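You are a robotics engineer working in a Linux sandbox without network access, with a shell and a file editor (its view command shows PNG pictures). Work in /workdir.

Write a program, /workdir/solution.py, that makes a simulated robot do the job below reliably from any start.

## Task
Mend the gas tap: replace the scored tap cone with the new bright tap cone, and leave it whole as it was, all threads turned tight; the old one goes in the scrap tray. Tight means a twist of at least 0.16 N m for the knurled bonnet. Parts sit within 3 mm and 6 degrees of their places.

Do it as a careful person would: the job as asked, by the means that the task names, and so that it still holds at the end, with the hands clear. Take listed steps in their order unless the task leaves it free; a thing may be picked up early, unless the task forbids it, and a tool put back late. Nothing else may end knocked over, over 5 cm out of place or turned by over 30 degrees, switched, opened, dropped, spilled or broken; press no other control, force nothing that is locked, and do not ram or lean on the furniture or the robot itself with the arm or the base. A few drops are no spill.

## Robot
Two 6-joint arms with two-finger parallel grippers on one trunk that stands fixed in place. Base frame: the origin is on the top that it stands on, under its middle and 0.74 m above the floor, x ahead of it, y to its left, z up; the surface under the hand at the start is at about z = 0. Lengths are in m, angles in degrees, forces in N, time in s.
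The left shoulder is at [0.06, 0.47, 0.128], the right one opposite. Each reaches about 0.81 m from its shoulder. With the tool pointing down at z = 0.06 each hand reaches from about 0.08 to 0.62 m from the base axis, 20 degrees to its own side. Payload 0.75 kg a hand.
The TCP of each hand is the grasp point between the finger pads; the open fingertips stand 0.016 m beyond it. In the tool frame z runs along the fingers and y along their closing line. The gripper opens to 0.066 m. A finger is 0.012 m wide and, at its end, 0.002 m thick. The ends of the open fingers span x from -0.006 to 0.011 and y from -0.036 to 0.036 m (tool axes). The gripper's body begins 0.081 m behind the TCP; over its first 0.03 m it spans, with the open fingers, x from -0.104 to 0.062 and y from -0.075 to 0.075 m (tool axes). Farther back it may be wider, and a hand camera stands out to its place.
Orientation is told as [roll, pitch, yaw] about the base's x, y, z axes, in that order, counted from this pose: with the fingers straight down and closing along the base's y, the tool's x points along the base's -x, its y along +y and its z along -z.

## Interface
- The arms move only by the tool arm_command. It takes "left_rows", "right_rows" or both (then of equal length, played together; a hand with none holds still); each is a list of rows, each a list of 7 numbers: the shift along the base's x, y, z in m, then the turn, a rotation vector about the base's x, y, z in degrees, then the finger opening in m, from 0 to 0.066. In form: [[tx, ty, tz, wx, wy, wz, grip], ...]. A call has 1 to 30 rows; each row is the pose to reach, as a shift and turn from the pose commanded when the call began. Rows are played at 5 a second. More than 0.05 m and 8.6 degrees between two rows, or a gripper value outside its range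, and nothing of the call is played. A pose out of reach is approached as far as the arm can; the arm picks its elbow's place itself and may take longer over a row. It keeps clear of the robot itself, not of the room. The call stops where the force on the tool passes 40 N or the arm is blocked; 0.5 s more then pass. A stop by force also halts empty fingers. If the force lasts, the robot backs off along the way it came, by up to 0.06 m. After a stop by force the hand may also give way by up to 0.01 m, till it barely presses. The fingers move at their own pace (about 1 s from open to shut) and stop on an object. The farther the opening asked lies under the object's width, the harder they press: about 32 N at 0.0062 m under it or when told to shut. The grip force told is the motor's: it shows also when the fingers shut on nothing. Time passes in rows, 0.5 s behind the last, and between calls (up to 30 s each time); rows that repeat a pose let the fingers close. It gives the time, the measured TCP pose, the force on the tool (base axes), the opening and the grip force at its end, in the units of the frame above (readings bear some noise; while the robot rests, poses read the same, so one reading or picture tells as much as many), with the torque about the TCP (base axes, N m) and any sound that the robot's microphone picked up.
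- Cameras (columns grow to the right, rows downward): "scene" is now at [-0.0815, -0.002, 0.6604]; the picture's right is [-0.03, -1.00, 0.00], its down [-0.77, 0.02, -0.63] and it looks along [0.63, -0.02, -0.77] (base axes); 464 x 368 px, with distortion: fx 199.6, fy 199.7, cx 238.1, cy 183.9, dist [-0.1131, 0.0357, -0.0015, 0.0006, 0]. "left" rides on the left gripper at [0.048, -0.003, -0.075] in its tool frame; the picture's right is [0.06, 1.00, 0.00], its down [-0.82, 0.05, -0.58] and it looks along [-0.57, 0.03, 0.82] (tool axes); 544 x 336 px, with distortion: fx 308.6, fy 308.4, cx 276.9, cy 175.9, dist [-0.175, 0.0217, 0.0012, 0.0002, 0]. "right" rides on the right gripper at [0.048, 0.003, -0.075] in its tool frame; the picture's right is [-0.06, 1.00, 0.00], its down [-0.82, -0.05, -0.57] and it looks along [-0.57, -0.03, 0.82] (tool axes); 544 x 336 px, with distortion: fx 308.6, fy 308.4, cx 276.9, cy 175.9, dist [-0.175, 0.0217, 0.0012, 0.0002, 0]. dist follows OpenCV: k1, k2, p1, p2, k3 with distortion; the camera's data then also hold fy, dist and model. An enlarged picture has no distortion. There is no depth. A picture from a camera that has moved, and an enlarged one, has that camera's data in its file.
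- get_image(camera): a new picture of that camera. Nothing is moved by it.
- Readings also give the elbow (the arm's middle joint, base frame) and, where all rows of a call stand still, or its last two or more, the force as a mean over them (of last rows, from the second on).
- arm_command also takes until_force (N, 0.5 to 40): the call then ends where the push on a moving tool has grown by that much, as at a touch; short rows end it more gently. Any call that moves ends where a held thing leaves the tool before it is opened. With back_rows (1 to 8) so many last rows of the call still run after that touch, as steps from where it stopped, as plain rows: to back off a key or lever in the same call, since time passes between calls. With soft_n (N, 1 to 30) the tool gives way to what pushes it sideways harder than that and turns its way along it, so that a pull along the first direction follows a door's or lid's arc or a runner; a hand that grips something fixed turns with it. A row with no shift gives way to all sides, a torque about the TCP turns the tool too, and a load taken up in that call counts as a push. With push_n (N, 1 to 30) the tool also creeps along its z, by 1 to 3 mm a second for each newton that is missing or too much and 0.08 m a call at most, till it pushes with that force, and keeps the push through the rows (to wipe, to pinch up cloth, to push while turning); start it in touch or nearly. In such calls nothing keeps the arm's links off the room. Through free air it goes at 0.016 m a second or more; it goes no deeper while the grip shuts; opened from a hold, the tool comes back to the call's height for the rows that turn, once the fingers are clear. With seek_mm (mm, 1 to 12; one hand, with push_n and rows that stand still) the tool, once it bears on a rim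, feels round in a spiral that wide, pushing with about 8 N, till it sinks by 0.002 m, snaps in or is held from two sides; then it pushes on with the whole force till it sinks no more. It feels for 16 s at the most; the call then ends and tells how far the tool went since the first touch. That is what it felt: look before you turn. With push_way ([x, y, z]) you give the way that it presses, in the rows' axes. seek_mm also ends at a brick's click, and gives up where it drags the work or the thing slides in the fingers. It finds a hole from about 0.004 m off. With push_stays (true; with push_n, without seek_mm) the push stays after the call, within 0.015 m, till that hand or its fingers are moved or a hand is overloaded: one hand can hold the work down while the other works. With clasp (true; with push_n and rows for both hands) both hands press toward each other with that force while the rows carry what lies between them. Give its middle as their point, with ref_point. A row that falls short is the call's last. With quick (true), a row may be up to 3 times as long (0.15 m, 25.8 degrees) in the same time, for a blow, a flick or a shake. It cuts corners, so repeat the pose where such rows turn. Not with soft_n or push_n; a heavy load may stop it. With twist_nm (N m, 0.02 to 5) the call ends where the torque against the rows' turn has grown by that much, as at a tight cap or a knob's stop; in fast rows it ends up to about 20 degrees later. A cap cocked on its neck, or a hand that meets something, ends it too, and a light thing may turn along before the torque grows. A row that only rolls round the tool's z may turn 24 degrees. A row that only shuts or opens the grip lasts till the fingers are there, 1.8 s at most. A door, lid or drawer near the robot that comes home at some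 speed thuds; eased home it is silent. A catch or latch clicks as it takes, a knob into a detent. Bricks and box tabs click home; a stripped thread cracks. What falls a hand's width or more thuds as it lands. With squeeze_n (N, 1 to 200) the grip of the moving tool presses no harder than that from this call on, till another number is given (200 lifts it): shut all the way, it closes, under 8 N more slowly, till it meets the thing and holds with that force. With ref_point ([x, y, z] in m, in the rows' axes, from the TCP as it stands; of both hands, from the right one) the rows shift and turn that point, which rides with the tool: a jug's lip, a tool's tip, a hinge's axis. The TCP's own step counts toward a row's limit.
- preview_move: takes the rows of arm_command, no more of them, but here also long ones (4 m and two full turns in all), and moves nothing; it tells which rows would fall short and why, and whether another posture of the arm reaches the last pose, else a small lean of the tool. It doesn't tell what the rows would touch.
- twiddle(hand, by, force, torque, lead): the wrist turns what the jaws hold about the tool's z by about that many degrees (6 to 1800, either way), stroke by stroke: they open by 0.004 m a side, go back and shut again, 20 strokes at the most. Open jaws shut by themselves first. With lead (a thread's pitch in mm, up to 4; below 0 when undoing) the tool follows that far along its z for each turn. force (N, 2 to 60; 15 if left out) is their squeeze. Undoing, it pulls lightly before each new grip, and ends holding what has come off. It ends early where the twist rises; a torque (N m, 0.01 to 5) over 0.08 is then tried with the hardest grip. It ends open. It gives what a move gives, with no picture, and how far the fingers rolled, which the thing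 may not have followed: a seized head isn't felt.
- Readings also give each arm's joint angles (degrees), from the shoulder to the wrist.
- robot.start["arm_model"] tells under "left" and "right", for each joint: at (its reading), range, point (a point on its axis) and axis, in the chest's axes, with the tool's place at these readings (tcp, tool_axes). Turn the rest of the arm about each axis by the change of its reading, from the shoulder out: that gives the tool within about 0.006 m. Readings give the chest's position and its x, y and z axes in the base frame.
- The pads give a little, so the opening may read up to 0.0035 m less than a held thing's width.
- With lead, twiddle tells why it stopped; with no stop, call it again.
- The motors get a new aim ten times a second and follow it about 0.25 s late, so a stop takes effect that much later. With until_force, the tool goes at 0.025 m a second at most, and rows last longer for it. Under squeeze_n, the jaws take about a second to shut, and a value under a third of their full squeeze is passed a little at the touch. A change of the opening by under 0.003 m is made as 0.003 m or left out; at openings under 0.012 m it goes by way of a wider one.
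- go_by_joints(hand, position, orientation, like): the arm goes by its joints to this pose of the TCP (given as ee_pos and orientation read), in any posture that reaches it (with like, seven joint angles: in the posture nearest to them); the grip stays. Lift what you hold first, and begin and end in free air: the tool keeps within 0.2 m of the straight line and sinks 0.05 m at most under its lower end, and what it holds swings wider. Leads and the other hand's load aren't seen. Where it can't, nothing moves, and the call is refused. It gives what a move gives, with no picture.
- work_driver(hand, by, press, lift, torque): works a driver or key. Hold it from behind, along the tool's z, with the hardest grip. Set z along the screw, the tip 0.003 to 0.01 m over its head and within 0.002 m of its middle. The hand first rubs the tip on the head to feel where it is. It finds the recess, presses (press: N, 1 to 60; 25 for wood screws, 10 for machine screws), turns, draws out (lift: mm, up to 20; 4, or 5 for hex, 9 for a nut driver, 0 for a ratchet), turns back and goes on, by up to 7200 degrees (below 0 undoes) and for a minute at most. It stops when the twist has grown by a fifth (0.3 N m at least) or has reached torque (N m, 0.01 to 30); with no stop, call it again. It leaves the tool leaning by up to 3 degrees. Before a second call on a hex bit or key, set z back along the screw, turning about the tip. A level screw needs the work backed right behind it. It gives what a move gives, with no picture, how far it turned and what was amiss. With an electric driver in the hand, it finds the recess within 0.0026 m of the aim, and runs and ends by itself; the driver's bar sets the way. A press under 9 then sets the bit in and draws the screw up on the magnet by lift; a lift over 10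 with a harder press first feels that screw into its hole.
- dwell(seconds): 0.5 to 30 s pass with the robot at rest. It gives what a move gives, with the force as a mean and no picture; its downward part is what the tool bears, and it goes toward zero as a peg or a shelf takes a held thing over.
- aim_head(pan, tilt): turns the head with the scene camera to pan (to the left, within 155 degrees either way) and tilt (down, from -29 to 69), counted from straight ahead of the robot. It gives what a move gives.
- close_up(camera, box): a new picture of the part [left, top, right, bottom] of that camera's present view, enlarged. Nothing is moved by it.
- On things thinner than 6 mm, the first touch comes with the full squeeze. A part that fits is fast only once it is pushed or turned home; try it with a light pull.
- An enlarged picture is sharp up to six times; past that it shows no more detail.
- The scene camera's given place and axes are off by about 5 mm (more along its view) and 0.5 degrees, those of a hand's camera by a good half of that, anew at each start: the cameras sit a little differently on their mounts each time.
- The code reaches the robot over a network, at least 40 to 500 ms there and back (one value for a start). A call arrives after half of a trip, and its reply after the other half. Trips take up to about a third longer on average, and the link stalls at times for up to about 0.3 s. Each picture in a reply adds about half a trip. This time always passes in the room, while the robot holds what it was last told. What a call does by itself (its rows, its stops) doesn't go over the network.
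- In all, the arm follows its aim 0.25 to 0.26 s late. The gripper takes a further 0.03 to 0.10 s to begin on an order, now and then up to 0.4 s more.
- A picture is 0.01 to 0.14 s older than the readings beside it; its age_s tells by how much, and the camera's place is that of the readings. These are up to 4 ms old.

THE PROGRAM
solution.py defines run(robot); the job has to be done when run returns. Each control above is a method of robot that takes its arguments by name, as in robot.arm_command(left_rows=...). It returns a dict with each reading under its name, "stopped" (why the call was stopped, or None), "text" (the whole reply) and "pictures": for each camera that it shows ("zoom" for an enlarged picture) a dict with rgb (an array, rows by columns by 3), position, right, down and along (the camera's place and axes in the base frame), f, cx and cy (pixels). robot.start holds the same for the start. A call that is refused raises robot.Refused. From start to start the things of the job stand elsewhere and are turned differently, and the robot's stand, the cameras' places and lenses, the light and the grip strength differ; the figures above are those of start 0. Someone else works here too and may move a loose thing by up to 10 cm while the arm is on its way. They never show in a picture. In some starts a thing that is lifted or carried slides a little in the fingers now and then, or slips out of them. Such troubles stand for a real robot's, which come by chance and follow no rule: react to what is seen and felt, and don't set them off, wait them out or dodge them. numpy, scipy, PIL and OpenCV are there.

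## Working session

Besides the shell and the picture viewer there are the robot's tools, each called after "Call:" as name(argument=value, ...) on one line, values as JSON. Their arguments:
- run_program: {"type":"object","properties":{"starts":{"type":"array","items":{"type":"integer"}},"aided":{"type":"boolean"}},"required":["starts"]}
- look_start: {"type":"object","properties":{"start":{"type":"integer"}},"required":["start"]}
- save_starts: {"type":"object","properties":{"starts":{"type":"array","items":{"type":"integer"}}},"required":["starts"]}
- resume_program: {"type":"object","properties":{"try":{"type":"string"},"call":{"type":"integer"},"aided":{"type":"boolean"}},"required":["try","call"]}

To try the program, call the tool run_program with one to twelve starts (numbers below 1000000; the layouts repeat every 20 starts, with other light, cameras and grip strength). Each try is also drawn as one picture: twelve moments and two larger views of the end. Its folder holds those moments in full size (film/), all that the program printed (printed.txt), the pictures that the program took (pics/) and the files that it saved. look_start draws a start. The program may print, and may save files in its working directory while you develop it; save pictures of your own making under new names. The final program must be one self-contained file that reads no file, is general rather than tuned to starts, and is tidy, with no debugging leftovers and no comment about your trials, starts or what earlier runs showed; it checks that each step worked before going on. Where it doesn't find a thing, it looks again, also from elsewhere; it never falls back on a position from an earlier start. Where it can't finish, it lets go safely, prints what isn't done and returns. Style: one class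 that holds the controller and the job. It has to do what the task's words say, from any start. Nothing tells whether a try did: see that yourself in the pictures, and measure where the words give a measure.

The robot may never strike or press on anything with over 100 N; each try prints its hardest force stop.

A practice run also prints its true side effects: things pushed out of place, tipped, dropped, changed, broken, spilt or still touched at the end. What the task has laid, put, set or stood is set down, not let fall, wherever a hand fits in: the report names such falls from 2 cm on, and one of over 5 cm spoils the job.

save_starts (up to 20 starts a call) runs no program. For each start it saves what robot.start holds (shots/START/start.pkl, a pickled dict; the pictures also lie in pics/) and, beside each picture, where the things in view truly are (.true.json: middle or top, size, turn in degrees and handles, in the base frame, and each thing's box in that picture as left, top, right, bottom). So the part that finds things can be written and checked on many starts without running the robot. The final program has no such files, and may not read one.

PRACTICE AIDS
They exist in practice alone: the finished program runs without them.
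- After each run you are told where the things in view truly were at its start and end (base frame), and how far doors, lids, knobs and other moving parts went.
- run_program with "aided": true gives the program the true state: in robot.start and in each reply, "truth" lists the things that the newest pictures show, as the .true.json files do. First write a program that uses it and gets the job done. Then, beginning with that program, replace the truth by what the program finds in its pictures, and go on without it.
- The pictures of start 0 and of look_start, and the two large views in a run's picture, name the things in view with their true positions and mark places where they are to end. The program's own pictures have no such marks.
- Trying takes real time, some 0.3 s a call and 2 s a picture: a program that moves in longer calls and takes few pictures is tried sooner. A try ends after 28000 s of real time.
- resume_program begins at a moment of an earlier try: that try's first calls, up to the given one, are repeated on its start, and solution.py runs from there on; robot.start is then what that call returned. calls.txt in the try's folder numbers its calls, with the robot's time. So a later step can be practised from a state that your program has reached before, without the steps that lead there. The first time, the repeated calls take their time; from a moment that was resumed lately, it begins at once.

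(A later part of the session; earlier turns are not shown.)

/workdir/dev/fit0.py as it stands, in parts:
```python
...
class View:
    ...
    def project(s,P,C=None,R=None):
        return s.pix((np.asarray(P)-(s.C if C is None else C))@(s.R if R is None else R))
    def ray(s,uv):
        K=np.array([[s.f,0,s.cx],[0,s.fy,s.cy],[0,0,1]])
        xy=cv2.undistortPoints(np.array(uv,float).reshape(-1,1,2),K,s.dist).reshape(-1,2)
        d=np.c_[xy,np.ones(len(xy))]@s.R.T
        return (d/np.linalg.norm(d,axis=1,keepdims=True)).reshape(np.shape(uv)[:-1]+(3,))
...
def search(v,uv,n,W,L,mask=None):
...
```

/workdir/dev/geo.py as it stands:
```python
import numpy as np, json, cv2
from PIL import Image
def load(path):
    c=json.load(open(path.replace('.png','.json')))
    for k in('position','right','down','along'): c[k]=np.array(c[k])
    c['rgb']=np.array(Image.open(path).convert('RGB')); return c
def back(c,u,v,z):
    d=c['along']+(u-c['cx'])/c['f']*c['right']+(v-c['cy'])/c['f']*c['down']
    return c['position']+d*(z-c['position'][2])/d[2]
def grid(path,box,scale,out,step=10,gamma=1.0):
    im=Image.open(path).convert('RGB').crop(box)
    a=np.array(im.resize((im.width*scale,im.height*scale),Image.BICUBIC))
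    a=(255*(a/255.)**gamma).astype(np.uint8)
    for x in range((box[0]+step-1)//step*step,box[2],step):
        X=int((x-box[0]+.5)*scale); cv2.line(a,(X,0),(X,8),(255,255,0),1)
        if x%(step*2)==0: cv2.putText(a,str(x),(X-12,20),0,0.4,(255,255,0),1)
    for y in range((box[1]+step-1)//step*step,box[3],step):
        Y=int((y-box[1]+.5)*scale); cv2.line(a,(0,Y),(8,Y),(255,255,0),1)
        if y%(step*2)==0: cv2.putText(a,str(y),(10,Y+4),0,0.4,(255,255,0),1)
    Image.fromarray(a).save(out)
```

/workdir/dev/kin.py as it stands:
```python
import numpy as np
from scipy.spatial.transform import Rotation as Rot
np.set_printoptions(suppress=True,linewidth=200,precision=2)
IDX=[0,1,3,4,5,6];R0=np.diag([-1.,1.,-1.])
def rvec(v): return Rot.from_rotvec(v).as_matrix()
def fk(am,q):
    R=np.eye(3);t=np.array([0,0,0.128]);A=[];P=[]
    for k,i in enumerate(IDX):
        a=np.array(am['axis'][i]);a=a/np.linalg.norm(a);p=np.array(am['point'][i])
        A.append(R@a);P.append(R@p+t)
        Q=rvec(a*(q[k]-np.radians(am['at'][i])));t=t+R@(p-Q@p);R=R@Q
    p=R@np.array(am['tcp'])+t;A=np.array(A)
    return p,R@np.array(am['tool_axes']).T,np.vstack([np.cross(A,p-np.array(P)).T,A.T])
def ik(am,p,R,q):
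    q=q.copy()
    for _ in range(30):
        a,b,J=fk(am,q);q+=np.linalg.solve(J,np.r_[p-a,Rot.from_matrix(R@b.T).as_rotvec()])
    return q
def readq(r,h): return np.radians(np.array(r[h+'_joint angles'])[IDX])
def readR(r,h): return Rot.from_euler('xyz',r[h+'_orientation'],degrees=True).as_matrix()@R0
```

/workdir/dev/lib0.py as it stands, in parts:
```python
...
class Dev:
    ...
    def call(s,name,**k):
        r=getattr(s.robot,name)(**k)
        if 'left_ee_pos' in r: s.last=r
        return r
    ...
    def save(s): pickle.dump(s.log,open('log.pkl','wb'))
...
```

```bash
cd /workdir/dev; cat > showid.py <<'E'
from kin import *
import pickle,sys,glob
run=sorted(glob.glob('../runs/*_start*/log.pkl'))[-1]
ams,out=pickle.load(open(run,'rb'));h='left';am=ams[h]
u=np.array([0.5,-0.866,0]);v=np.array([0.866,0.5,0]);B=np.array([u,v,[0,0,1]])
for tag,r,cmd in out:
    q=readq(r,h);p=np.array(r[h+'_ee_pos'])
    qm=ik(am,p,readR(r,h),q);qc=ik(am,*cmd,q)
    print(tag.ljust(11),'%5.1f'%r['clock'],'e',(B@(p-cmd[0])*1e3).round(1),'qe',np.degrees(qm-qc),'F',(B@r[h+'_wrist_force']).round(1),r['stopped'] or '')
E
python3 showid.py
```

```text
start         0.0 e [0. 0. 0.] qe [ 0.01  0.47 -0.63 -0.01  0.8   0.  ] F [ 0.3 -0.2  1.2] 
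go            4.6 e [-3.9  3.1  5.4] qe [-0.55 -0.89  0.22  0.3   0.66 -0.19] F [ 0.5 -0.3  2.5] 
z-1           6.0 e [-3.3  1.8  7.9] qe [-0.38 -1.05 -0.03  0.31  1.08 -0.37] F [ 1.1 -0.3  2.9] 
still1        7.0 e [-3.6  1.6  7. ] qe [-0.36 -0.98  0.05  0.31  1.03 -0.35] F [1.1 0.2 2.3] 
still1        8.0 e [-3.7  1.6  6.7] qe [-0.35 -0.99  0.12  0.31  0.97 -0.34] F [1.1 1.2 2.1] 
still1        8.9 e [-3.7  1.6  6.6] qe [-0.35 -0.98  0.13  0.31  0.95 -0.34] F [ 1.4 -1.   2.6] 
still1        9.9 e [-3.9  1.5  6.4] qe [-0.35 -0.93  0.1   0.31  1.03 -0.44] F [-0.1  1.4  1.9] 
still10      12.8 e [-4.1  1.5  5.7] qe [-0.34 -0.94  0.26  0.31  0.89 -0.43] F [-0.8  0.   2.5] 
still10      15.6 e [-4.3  1.4  5.2] qe [-0.33 -0.88  0.26  0.31  0.92 -0.42] F [-0.6  0.2  2.2] 
still10      18.4 e [-4.3  1.2  4.9] qe [-0.3  -0.86  0.3   0.31  0.86 -0.39] F [-1.9  0.4  1.5] 
z+1          19.8 e [ -1.2   1.3 -11.6] qe [-0.32  1.56  0.01  0.31  0.63 -0.35] F [ 0.6  0.1 -4.1] 
still1       20.8 e [ -1.    1.1 -10.6] qe [-0.3   1.59 -0.22  0.31  0.83 -0.33] F [ 0.1  0.4 -3.5] 
still1       21.7 e [ -0.9   1.1 -10.2] qe [-0.29  1.52 -0.21  0.3   0.78 -0.42] F [ 0.5  0.1 -2.6] 
still1       22.7 e [-0.9  1.  -9.9] qe [-0.32  1.44 -0.14  0.4   0.7  -0.47] F [ 1.   1.4 -3.3] 
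still1       23.6 e [-0.8  0.9 -9.5] qe [-0.32  1.44 -0.22  0.4   0.78 -0.46] F [ 0.3  0.2 -3.2] 
still10      26.4 e [-0.6  0.9 -8.6] qe [-0.31  1.39 -0.33  0.4   0.84 -0.46] F [ 0.2  0.9 -1.9] 
still10      29.2 e [-0.4  0.8 -7.6] qe [-0.29  1.35 -0.46  0.4   0.91 -0.44] F [ 2.   0.6 -2.2] 
still10      32.0 e [-0.5  0.7 -7. ] qe [-0.29  1.24 -0.42  0.4   0.88 -0.43] F [ 2.6  0.  -1.7] 
z-1          33.4 e [0.1 0.4 7.9] qe [-0.24 -0.42 -0.96  0.42  1.37 -0.46] F [ 0.5 -0.1  2.4] 
dwell2       36.1 e [0.  0.7 6.1] qe [-0.28 -0.27 -0.82  0.42  1.19 -0.5 ] F [ 1.3 -0.5  2.9] 
dwell2       38.9 e [-0.3  0.5  5.4] qe [-0.26 -0.23 -0.74  0.42  1.17 -0.47] F [0.2 0.5 2.6] 
dwell2       41.7 e [-0.5  0.5  4.9] qe [-0.26 -0.18 -0.71  0.42  1.19 -0.48] F [-1.5 -1.1  2. ] 
still10      44.5 e [-0.6  0.4  4.5] qe [-0.25 -0.16 -0.65  0.42  1.12 -0.46] F [-0.7  0.4  1.2] 
still10      47.3 e [-0.6  0.3  4.1] qe [-0.23 -0.09 -0.69  0.42  1.17 -0.45] F [-1.4 -0.8  1.1] 
z+1          48.6 e [ -2.   1. -11.] qe [-0.32  1.4   0.13  0.4   0.67 -0.47] F [ 0.1 -0.5 -3.4] 
dwell2       51.4 e [-1.8  1.5 -9.3] qe [-0.39  1.25  0.01  0.4   0.73 -0.53] F [ 0.7 -0.6 -2.8] 
dwell2       54.2 e [-1.4  1.7 -8.1] qe [-0.42  1.22 -0.18  0.4   0.85 -0.47] F [ 1.3 -0.3 -2.5] 
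dwell2       57.0 e [-1.3  1.7 -7.5] qe [-0.42  1.16 -0.2   0.4   0.84 -0.46] F [ 2.4  0.7 -2. ] 
still10      59.8 e [-1.3  1.8 -6.7] qe [-0.43  1.08 -0.24  0.4   0.86 -0.47] F [ 1.7  0.  -2.1] 
still10      62.5 e [-1.2  1.9 -6.2] qe [-0.44  1.   -0.23  0.4   0.83 -0.48] F [ 2.1  0.1 -1.6] 
z-1 hold15   66.9 e [-3.2 -0.8  7.6] qe [-0.08 -0.95 -0.12  0.42  1.16 -0.4 ] F [0.4 1.1 2.4] 
still10      69.7 e [-3.8 -1.   7. ] qe [-0.05 -0.96  0.02  0.42  1.14 -0.36] F [-0.1 -0.4  2. ] 
z+1 hold15   74.1 e [-1.7 -1.  -9.1] qe [-0.06  1.26 -0.04  0.41  0.78 -0.3 ] F [ 0.7 -0.4 -3.7] 
still10      76.9 e [-1.4 -0.9 -8.5] qe [-0.07  1.23 -0.11  0.41  0.78 -0.31] F [ 2.  -0.7 -3.3] 
z-1 slow     80.6 e [-2.3 -1.1  5.4] qe [-0.04 -0.73  0.    0.42  0.73 -0.26] F [1.2 0.1 3.3] 
still10      83.4 e [-2.8 -0.7  4.6] qe [-0.09 -0.71  0.13  0.42  0.68 -0.32] F [-0.5 -0.2  2.8] 
z+1 slow     87.2 e [ -3.4  -0.9 -12.9] qe [-0.06  1.18  0.82  0.41  0.2  -0.31] F [-0.9  0.7 -5.4] 
still10      90.0 e [ -2.8  -0.7 -11.5] qe [-0.1   1.12  0.63  0.41  0.25 -0.34] F [ 1.1  0.5 -3.1] 
z-4          91.0 e [-2.5 -0.7 -7.3] qe [-0.1   1.01 -0.03  0.41  0.91 -0.35] F [ 3.8 -0.1 -0.6] 
z-4          92.0 e [-0.6 -0.8 -3.1] qe [-0.08  0.85 -0.62  0.41  1.07 -0.33] F [5.7 0.1 2. ] 
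z-4          92.9 e [-0.8 -0.7 -2.5] qe [-0.09  0.74 -0.57  0.41  1.03 -0.35] F [6.2 0.1 1.5] 
z-4          94.0 e [-0.9 -0.9 -1.9] qe [-0.07  0.57 -0.44  0.41  0.88 -0.23] F [ 4.3 -0.2  2.2] 
z-4          94.9 e [-2.1 -0.6 -2.5] qe [-0.1   0.49 -0.21  0.41  0.92 -0.27] F [5.4 0.7 2.1] 
z-4          95.9 e [-2.3 -0.8 -1.6] qe [-0.09  0.29 -0.1   0.41  0.81 -0.26] F [4.  0.3 1.2] 
z-4          96.8 e [-1.9 -0.5  0.1] qe [-0.12  0.16 -0.25  0.41  0.89 -0.3 ] F [ 3.6 -0.8  2.6] 
z-4          97.8 e [-2.8 -0.7  0.5] qe [-0.1  -0.09  0.04  0.41  0.75 -0.28] F [3.8 0.1 2.5] 
z-4          98.8 e [-2.  -0.5  2.6] qe [-0.12 -0.23 -0.18  0.41  0.8  -0.31] F [ 2.1 -0.4  2.8] 
z-4          99.8 e [-1.5 -0.5  4.8] qe [-0.11 -0.36 -0.42  0.41  0.98 -0.31] F [0.8 0.2 2.5] 
z-4         100.8 e [-1.6 -0.6  5.2] qe [-0.11 -0.48 -0.32  0.41  0.9  -0.31] F [ 1.1 -0.3  2.1] 
z-4         101.8 e [-2.4 -0.5  6.3] qe [-0.12 -0.68 -0.24  0.41  1.03 -0.32] F [ 1.5 -0.8  2.9] 
z-4         102.8 e [-2.  -0.3  6.7] qe [-0.14 -0.72 -0.27  0.41  0.99 -0.35] F [1.2 0.1 3.2] 
z-4         103.7 e [-2.4 -0.6  6.2] qe [-0.11 -0.77 -0.09  0.42  0.87 -0.32] F [ 1.5 -0.6  2.3] 
```

```bash
cd /workdir/dev; python3 - <<'E'
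from fit0 import *
from kin import readR
from geo import grid
from PIL import Image
log=pickle.load(open('../runs/005_start9/log.pkl','rb'))
e=log[1];Image.fromarray(e['pic']['rgb']).save('/tmp/a.png')
grid('/tmp/a.png',(60,80,490,300),3,'/tmp/m.png',gamma=0.6)
# camera mount as told
for s in range(0,20,4):
    st=pickle.load(open(f'../shots/{s}/start.pkl','rb'))
    for h in('left','right'):
        v=View(st['pictures'][h]);Rt=readR(st,h);p=np.array(st[h+'_ee_pos'])
        print(s,h,(Rt.T@(v.C-p)*1e3).round(1),(Rt.T@v.R).T.round(3).tolist(),v.f,v.cx,v.cy,v.dist[:2])
E
```

```text
0 left [ 47.4  -2.4 -76.1] [[0.061, 0.998, -0.001], [-0.816, 0.05, -0.575], [-0.574, 0.036, 0.818]] 308.6 276.9 175.9 [-0.17  0.02]
0 right [ 48.8   3.1 -74.5] [[-0.059, 0.998, -0.002], [-0.817, -0.049, -0.575], [-0.574, -0.033, 0.818]] 308.6 276.9 175.9 [-0.17  0.02]
4 left [ 47.4  -3.3 -75.9] [[0.06, 0.998, -0.001], [-0.816, 0.049, -0.576], [-0.575, 0.035, 0.818]] 308.6 276.9 175.9 [-0.17  0.02]
4 right [ 46.9   3.6 -74.6] [[-0.059, 0.998, -0.001], [-0.816, -0.049, -0.576], [-0.575, -0.034, 0.818]] 308.6 276.9 175.9 [-0.17  0.02]
8 left [ 47.3  -3.1 -75.9] [[0.06, 0.998, 0.001], [-0.817, 0.049, -0.575], [-0.574, 0.034, 0.818]] 308.6 276.9 175.9 [-0.17  0.02]
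8 right [ 47.4   3.5 -74.7] [[-0.059, 0.998, -0.0], [-0.817, -0.048, -0.575], [-0.574, -0.034, 0.818]] 308.6 276.9 175.9 [-0.17  0.02]
12 left [ 47.4  -2.5 -75.7] [[0.06, 0.998, 0.0], [-0.817, 0.049, -0.575], [-0.574, 0.034, 0.818]] 308.6 276.9 175.9 [-0.17  0.02]
12 right [ 48.5   3.2 -74.5] [[-0.06, 0.998, 0.0], [-0.816, -0.049, -0.576], [-0.575, -0.035, 0.818]] 308.6 276.9 175.9 [-0.17  0.02]
16 left [ 47.2  -2.7 -76. ] [[0.059, 0.998, 0.001], [-0.818, 0.049, -0.573], [-0.572, 0.033, 0.819]] 308.6 276.9 175.9 [-0.17  0.02]
16 right [ 47.8   3.7 -74.5] [[-0.059, 0.998, -0.001], [-0.818, -0.049, -0.574], [-0.573, -0.033, 0.819]] 308.6 276.9 175.9 [-0.17  0.02]
```

View /tmp/m.png

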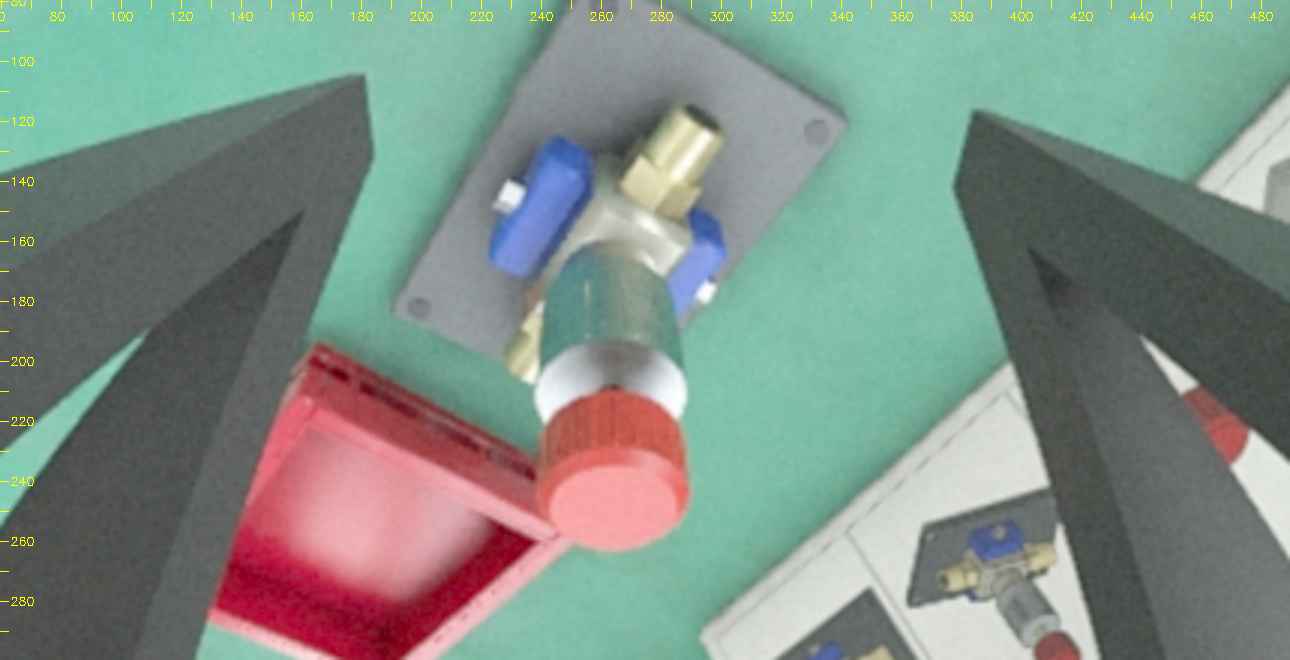

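```bash
cd /workdir/dev; cat > fing.py <<'E'
from fit0 import *
from kin import readR
from scipy.optimize import least_squares
from PIL import Image
np.set_printoptions(suppress=True,linewidth=200,precision=2)
V=[]
for s in range(20):
    st=pickle.load(open(f'../shots/{s}/start.pkl','rb'))
    for h in('left','right'):
        v=View(st['pictures'][h]);Rt=readR(st,h);p=np.array(st[h+'_ee_pos'])
        v.C=Rt.T@(v.C-p);v.R=Rt.T@v.R;v.h=h;V.append(v)
log=pickle.load(open('../runs/005_start9/log.pkl','rb'));e=log[1];v=View(e['pic']);Rt=readR(e['read'],'left');v.C=Rt.T@(v.C-e['read']['left_ee_pos'])+[-.0016,-.0023,0];v.R=Rt.T@v.R
def bp(uv,y):
    d=v.ray(np.array(uv,float));return (v.C+d*(y-v.C[1])/d[1])*1e3
for n,uv,y in[('A',(181,104),-.033),('B',(184,131),-.033),('D',(131,280),-.033),('inner',(60,168),-.033),('hole',(161,149),-.033),('A',(384,116),.033),('B',(377,142),.033),('D',(427,299),.033),('inner',(489,181),.033),('hole',(402,161),.033)]: print(n,bp(uv,y))
print(bp((60,136),-.045),bp((489,153),.045))
def edges(g):
    xa,za,xb,zb,xd,xe,ye,xa2=g*1e-3;X=[];T=[];O=[]
    for s in(-1,1):
        A=np.array([xa,.033*s,za]);B=np.array([xb,.033*s,zb]);D=np.array([xd,.033*s,-.03]);E=np.array([xe,ye*s,-.01]);A2=np.array([xa2,.035*s,za])
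        for a,b,o,n in((A,B,(0,0,1),8),(B,D,(-1,0,0),14),(A2,E,(1,0,1),14)):
            t=np.linspace(.15,.85,n) if n==8 else np.linspace(.05,1,n)
            X.append(a+np.outer(t,b-a));T.append(np.tile((b-a)/np.linalg.norm(b-a),(n,1)));O.append(np.tile(o,(n,1)))
    return map(np.concatenate,(X,T,O))
g=np.array([8,16,-4,16,-17,16,45,8.]);dx=np.zeros((40,6))
A=bp((181,104),-.033);B=bp((184,131),-.033);D=bp((131,280),-.033);E=bp((60,136),-.045)
g=np.array([A[0],A[2],B[0],B[2],B[0]+(D[0]-B[0])*(-30-B[2])/(D[2]-B[2]),A[0]+(E[0]-A[0])*(-10-A[2])/(E[2]-A[2]),35+10*(-10-A[2])/(E[2]-A[2]),A[0]]);print(g)
def cam(v,d): return v.C+d[:3]*1e-3,rvec(np.radians(d[3:]))@v.R
for outer,L in enumerate((24,16,8,4,3,2,2)):
    M=[]
    for v,d in zip(V,dx):
        X,T,O=edges(g);C,R=cam(v,d)
        uv=v.project(X,C,R);t=v.project(X+1e-4*T,C,R)-uv;n=np.c_[-t[:,1],t[:,0]];n/=np.linalg.norm(n,axis=1,keepdims=True)
        n*=np.sign(((v.project(X+1e-4*O,C,R)-uv)*n).sum(1))[:,None]
        off,ok=search(v,uv,n,np.full((len(X),3),.33),L);M.append((uv+off[:,None]*n,n,ok))
    def one(v,d,m,X): return np.r_[((v.project(X,*cam(v,d))-m[0])*m[1]).sum(1)*m[2]/.3,d/[2.5,2.5,2.5,.3,.3,.3]]
    for rep in range(1 if outer<3 else 4):
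        X=next(edges(g))
        for i,(v,m) in enumerate(zip(V,M)): dx[i]=least_squares(lambda d:one(v,d,m,X),dx[i],loss='cauchy',f_scale=L).x
        if outer>=2:
            dx-=dx.mean(0)
            g=least_squares(lambda q:np.concatenate([one(v,d,m,next(edges(q))) for v,d,m in zip(V,dx,M)]+[(q-g)]),g,loss='cauchy',f_scale=L).x
    r=np.array([np.median(abs(one(v,d,m,X)[:-6][m[2]]))*.3 for v,d,m in zip(V,dx,M)])
    print(L,g,dx.std(0),r.mean(),r.max())
for s in(2,9,16): print(s,dx[2*s],dx[2*s+1])
print(dx[0::2].mean(0),dx[1::2].mean(0),abs(dx).max(0))
E
python3 fing.py
```

```text
A [  8.49 -33.    13.57]
B [ -1.05 -33.    13.76]
D [ -9.5  -33.   -38.34]
inner [ 23.37 -33.   -44.83]
hole [  4.75 -33.    -8.  ]
A [ 6.56 33.   17.81]
B [-3.59 33.   18.11]
D [-13.52  33.   -38.17]
inner [ 19.26  33.   -36.77]
hole [ 2.27 33.   -3.66]
[ 19.14 -45.   -28.41] [ 16.12  45.   -20.61]
[ 8.49 13.57 -1.05 13.76 -8.15 14.47 40.61  8.49]
24 [ 8.49 13.57 -1.05 13.76 -8.15 14.47 40.61  8.49] [2.07 2.59 3.41 1.08 1.24 1.22] 0.6614649003499594 2.295726456373093
16 [ 8.49 13.57 -1.05 13.76 -8.15 14.47 40.61  8.49] [2.28 2.15 3.73 0.96 0.98 1.04] 0.4477720125436944 2.164111783948651
8 [-94.1   11.25  -1.52  19.17 -10.21  14.77  42.14   9.91] [2.18 2.56 3.67 1.23 0.51 1.01] 2.424536933281775 3.0968360884598325
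4 [-94.15  10.94  -2.47  18.25 -10.79  15.05  41.23  10.04] [2.16 2.6  3.25 1.1  0.32 1.08] 0.5068780516127729 0.7758680516521127
3 [-99.81   9.57  -3.03  16.3  -11.02  15.25  40.53  10.49] [2.1  2.95 2.99 1.26 0.33 1.16] 0.32648862394624173 0.6779496745921402
2 [-100.49   10.19   -3.12   16.99  -10.99   15.52   39.61   10.3 ] [1.88 2.42 3.3  0.87 0.31 1.1 ] 0.2956006521392759 0.3783453925279091
2 [-100.75    9.64   -2.95   17.34  -10.83   15.71   38.95   10.48] [1.98 2.64 2.79 0.86 0.35 1.21] 0.3564181881237789 0.46198899578485436
2 [ 2.04  7.31 -3.37  4.48 -0.04  1.9 ] [-0.04 -0.84  2.07 -0.11 -0.04 -0.11]
9 [-0.1  -3.27 -3.1   0.49 -0.15 -0.69] [ 3.35  0.45 -0.58 -0.76  0.32 -0.1 ]
16 [ 0.19 -1.63 -0.24  0.35 -0.24 -0.74] [-1.08  2.19  3.15 -0.9  -0.28  0.05]
[ 0.48  0.02 -0.14  0.43 -0.02 -0.26] [-0.48 -0.02  0.14 -0.43  0.02  0.26] [ 5.23 11.31  6.75  4.48  0.85  6.81]
```

```bash
cd /workdir/dev; python3 - <<'E'
s=open('fing.py').read()
s=s[:s.index("log=pickle.load")]+'''
def edges(g):
    xb,xd,xa,xe,ye,za=g*1e-3;X=[];T=[];O=[]
    for s in(-1,1):
        A=np.array([xa,.033*s,.016]);B=np.array([xb,.033*s,za]);D=np.array([xd,.033*s,-.03]);E=np.array([xe,.041*s,-.01]);A2=np.array([xa,.035*s,.016])
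        for a,b,o,n in((A,B,(0,0,1),8),(B,D,(-1,0,0),14),(A2,E,(1,0,1),14)):
            t=np.linspace(.15,.85,n) if n==8 else np.linspace(.05,1,n)
            X.append(a+np.outer(t,b-a));T.append(np.tile((b-a)/np.linalg.norm(b-a),(n,1)));O.append(np.tile(o,(n,1)))
    return map(np.concatenate,(X,T,O))
g=np.array([-2.3,-10.5,7.5,13.5,41,16.]);dx=np.zeros((40,6))
def cam(v,d): return v.C+d[:3]*1e-3,rvec(np.radians(d[3:]))@v.R
def normals(v,C,R,X,T,O):
    uv=v.project(X,C,R);t=v.project(X+1e-4*T,C,R)-uv;n=np.c_[-t[:,1],t[:,0]];n/=np.linalg.norm(n,axis=1,keepdims=True)
    return uv,n*np.sign(((v.project(X+1e-4*O,C,R)-uv)*n).sum(1))[:,None]
X,T,O=edges(g);G=np.stack(np.meshgrid(*[np.arange(-9,9.1,1.)]*3),-1).reshape(-1,3)
for v,d in zip(V,dx):
    uv,n=normals(v,v.C,v.R,X,T,O);U=v.project(X[None]-G[:,None]*1e-3);lum=np.log(v.img.mean(2)+10)
    f=lambda P:cv2.remap(lum,np.float32(P[...,0]),np.float32(P[...,1]),cv2.INTER_LINEAR)
    d[:3]=G[np.argmax(np.clip(f(U+4*n)-f(U-4*n),-.5,.5).sum(1))]
print(dx.mean(0),dx.std(0))
for outer,L in enumerate((5,4,3,3,2,2)):
    M=[]
    for v,d in zip(V,dx):
        X,T,O=edges(g);C,R=cam(v,d);uv,n=normals(v,C,R,X,T,O)
        off,ok=search(v,uv,n,np.full((len(X),3),.33),L);M.append((uv+off[:,None]*n,n,ok))
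    def one(v,d,m,X): return ((v.project(X,*cam(v,d))-m[0])*m[1]).sum(1)*m[2]/.3
    def rob(r): return np.sign(r)*np.sqrt(np.log1p((r/L)**2))*L
    def allr(x):
        X=next(edges(x[:6]));D=x[6:].reshape(40,6)
        return np.concatenate([np.r_[rob(one(v,d,m,X)),d/[2.5,2.5,2.5,.3,.3,.3]] for v,d,m in zip(V,D,M)]+[(x[:6]-g)*.3])
    from scipy.sparse import lil_matrix
    S=lil_matrix((40*78+6,246));S[:,:6]=1
    for i in range(40): S[78*i:78*i+78,6+6*i:12+6*i]=1
    x=least_squares(allr,np.r_[g,dx.ravel()],jac_sparsity=S,max_nfev=15).x;g=x[:6];dx=x[6:].reshape(40,6);X=next(edges(g))
    r=np.array([np.median(abs(one(v,d,m,X)[m[2]]))*.3 for v,d,m in zip(V,dx,M)])
    print(L,g,dx.mean(0),dx.std(0),r.mean(),r.max())
for s in(2,9,16): print(s,dx[2*s],dx[2*s+1])
print(dx[0::2].mean(0),dx[1::2].mean(0),abs(dx).max(0))
'''
open('fing.py','w').write(s)
E
python3 fing.py
```

```text
[-0.85  0.53 -0.95  0.    0.    0.  ] [2.46 1.3  3.38 0.   0.   0.  ]
5 [-1.96 -9.61  7.95 14.66 41.   16.16] [-0.08  0.32 -0.82 -0.14 -0.   -0.08] [2.04 1.08 3.26 0.44 0.32 0.18] 0.11345982155659376 0.1848499501209518
4 [-1.9  -9.53  8.01 14.71 41.   16.12] [-0.01  0.33 -0.84 -0.14 -0.01 -0.08] [2.02 1.07 3.26 0.45 0.33 0.16] 0.1076960621056942 0.16642131707936758
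3 [-1.9  -9.52  8.01 14.71 41.   16.13] [-0.01  0.34 -0.83 -0.13 -0.01 -0.08] [2.01 1.07 3.26 0.46 0.33 0.17] 0.09369423390367777 0.13771040433214565
3 [-1.9  -9.52  8.01 14.71 41.   16.13] [-0.01  0.33 -0.84 -0.13 -0.01 -0.08] [2.01 1.07 3.26 0.46 0.33 0.17] 0.09888605041252144 0.1613079777979263
2 [-1.9  -9.52  8.01 14.71 41.   16.12] [-0.01  0.33 -0.84 -0.13 -0.01 -0.08] [2.02 1.07 3.26 0.46 0.33 0.17] 0.092854762223371 0.15116423825773237
2 [-1.89 -9.52  8.01 14.71 41.   16.11] [-0.01  0.34 -0.84 -0.13 -0.01 -0.08] [2.02 1.08 3.25 0.46 0.33 0.17] 0.09433990744943595 0.16302092291799425
2 [ 0.29  0.48 -1.1   0.74  0.36  0.23] [ 0.27 -0.75 -1.14 -0.15  0.15 -0.16]
9 [-1.32 -0.23 -0.42  0.59 -0.1   0.19] [ 3.88  0.42 -3.33 -0.69  0.35 -0.33]
16 [-0.47  0.42  1.02  0.33 -0.32 -0.14] [-0.48  1.81  0.17 -1.06 -0.29 -0.27]
[ 0.04  0.8   0.13  0.23 -0.03 -0.05] [-0.05 -0.12 -1.81 -0.49  0.01 -0.11] [4.01 2.42 9.95 1.06 0.81 0.4 ]
```

```bash
cd /workdir/dev; python3 - <<'E'
s=open('fing.py').read()
s=s.replace("xb,xd,xa,xe,ye,za=g*1e-3","xb,xd,xa,xe,ye,zd,yd,ze,yt=g*1e-3")
s=s.replace("A=np.array([xa,.033*s,.016]);B=np.array([xb,.033*s,za]);D=np.array([xd,.033*s,-.03]);E=np.array([xe,.041*s,-.01]);A2=np.array([xa,.035*s,.016])",
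"A=np.array([xa,yt*s,.016]);B=np.array([xb,yt*s,.016]);D=np.array([xd,yd*s,zd]);E=np.array([xe,ye*s,ze]);A2=np.array([xa,(yt+.002)*s,.016])")
s=s.replace("g=np.array([-2.3,-10.5,7.5,13.5,41,16.])","g=np.array([-1.9,-9.5,8,14.7,41,-30.,33,-10,33])")
s=s.replace("x[:6]","x[:9]").replace("x[6:]","x[9:]").replace("(40*78+6,246));S[:,:6]=1","(40*78+9,249));S[:,:9]=1").replace("6+6*i:12+6*i","9+6*i:15+6*i").replace("max_nfev=15","max_nfev=40,x_scale='jac',tr_options=dict(atol=1e-10,btol=1e-10)").replace("(x[:9]-g)*.3","(x[:9]-g)*.1")
open('fing.py','w').write(s)
E
python3 fing.py
```

```text
[ 0.07  0.53 -0.8   0.    0.    0.  ] [2.47 1.24 3.45 0.   0.   0.  ]
5 [ -1.34 -14.98   8.45  13.68  42.9  -32.07  35.56  -7.38  32.62] [ 0.01  0.47  0.21 -0.07 -0.02 -0.05] [2.34 1.26 3.2  0.18 0.17 0.21] 0.11331314586960047 0.17259823676310138
4 [ -1.35 -17.63   8.45  11.91  41.14 -35.75  36.61  -0.37  32.62] [ 0.01  0.44  0.2  -0.08 -0.02 -0.06] [2.34 1.24 3.2  0.21 0.17 0.2 ] 0.09772241440986866 0.1475604176713683
3 [ -1.33 -18.31   8.44  10.32  37.8  -39.24  36.65   7.52  32.62] [ 0.    0.45  0.19 -0.07 -0.01 -0.06] [2.29 1.21 3.25 0.21 0.21 0.2 ] 0.088916961651108 0.18774008757619906
3 [ -1.32 -18.84   8.42  13.01  41.7  -41.05  36.75  -4.02  32.62] [-0.    0.44  0.19 -0.08 -0.02 -0.06] [2.3  1.24 3.22 0.21 0.19 0.21] 0.08972213718786293 0.13188784903598583
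2 [ -1.34 -18.     8.43  13.65  43.57 -36.99  36.69  -7.82  32.63] [-0.    0.43  0.18 -0.08 -0.01 -0.07] [2.32 1.23 3.22 0.21 0.19 0.21] 0.0920684928803314 0.14570754812397552
2 [ -1.35 -16.81   8.43  14.76  45.97 -31.64  36.53 -13.39  32.62] [-0.    0.47  0.19 -0.06 -0.01 -0.05] [2.35 1.26 3.2  0.21 0.17 0.21] 0.08934380396032013 0.14411247251331183
2 [ 0.4  -0.57  0.04  0.23  0.27  0.01] [ 0.32 -0.31 -0.13  0.08  0.13 -0.1 ]
9 [-1.58 -1.33  0.53  0.04  0.06 -0.03] [ 4.41  1.68 -2.   -0.11 -0.01 -0.07]
16 [-0.62 -0.38  1.98 -0.05 -0.22 -0.31] [-0.51  3.65  1.33 -0.15 -0.31  0.11]
[ 0.04  0.13  1.15 -0.1  -0.03 -0.18] [-0.05  0.82 -0.77 -0.03  0.    0.08] [4.65 3.65 8.98 0.5  0.42 0.6 ]
```

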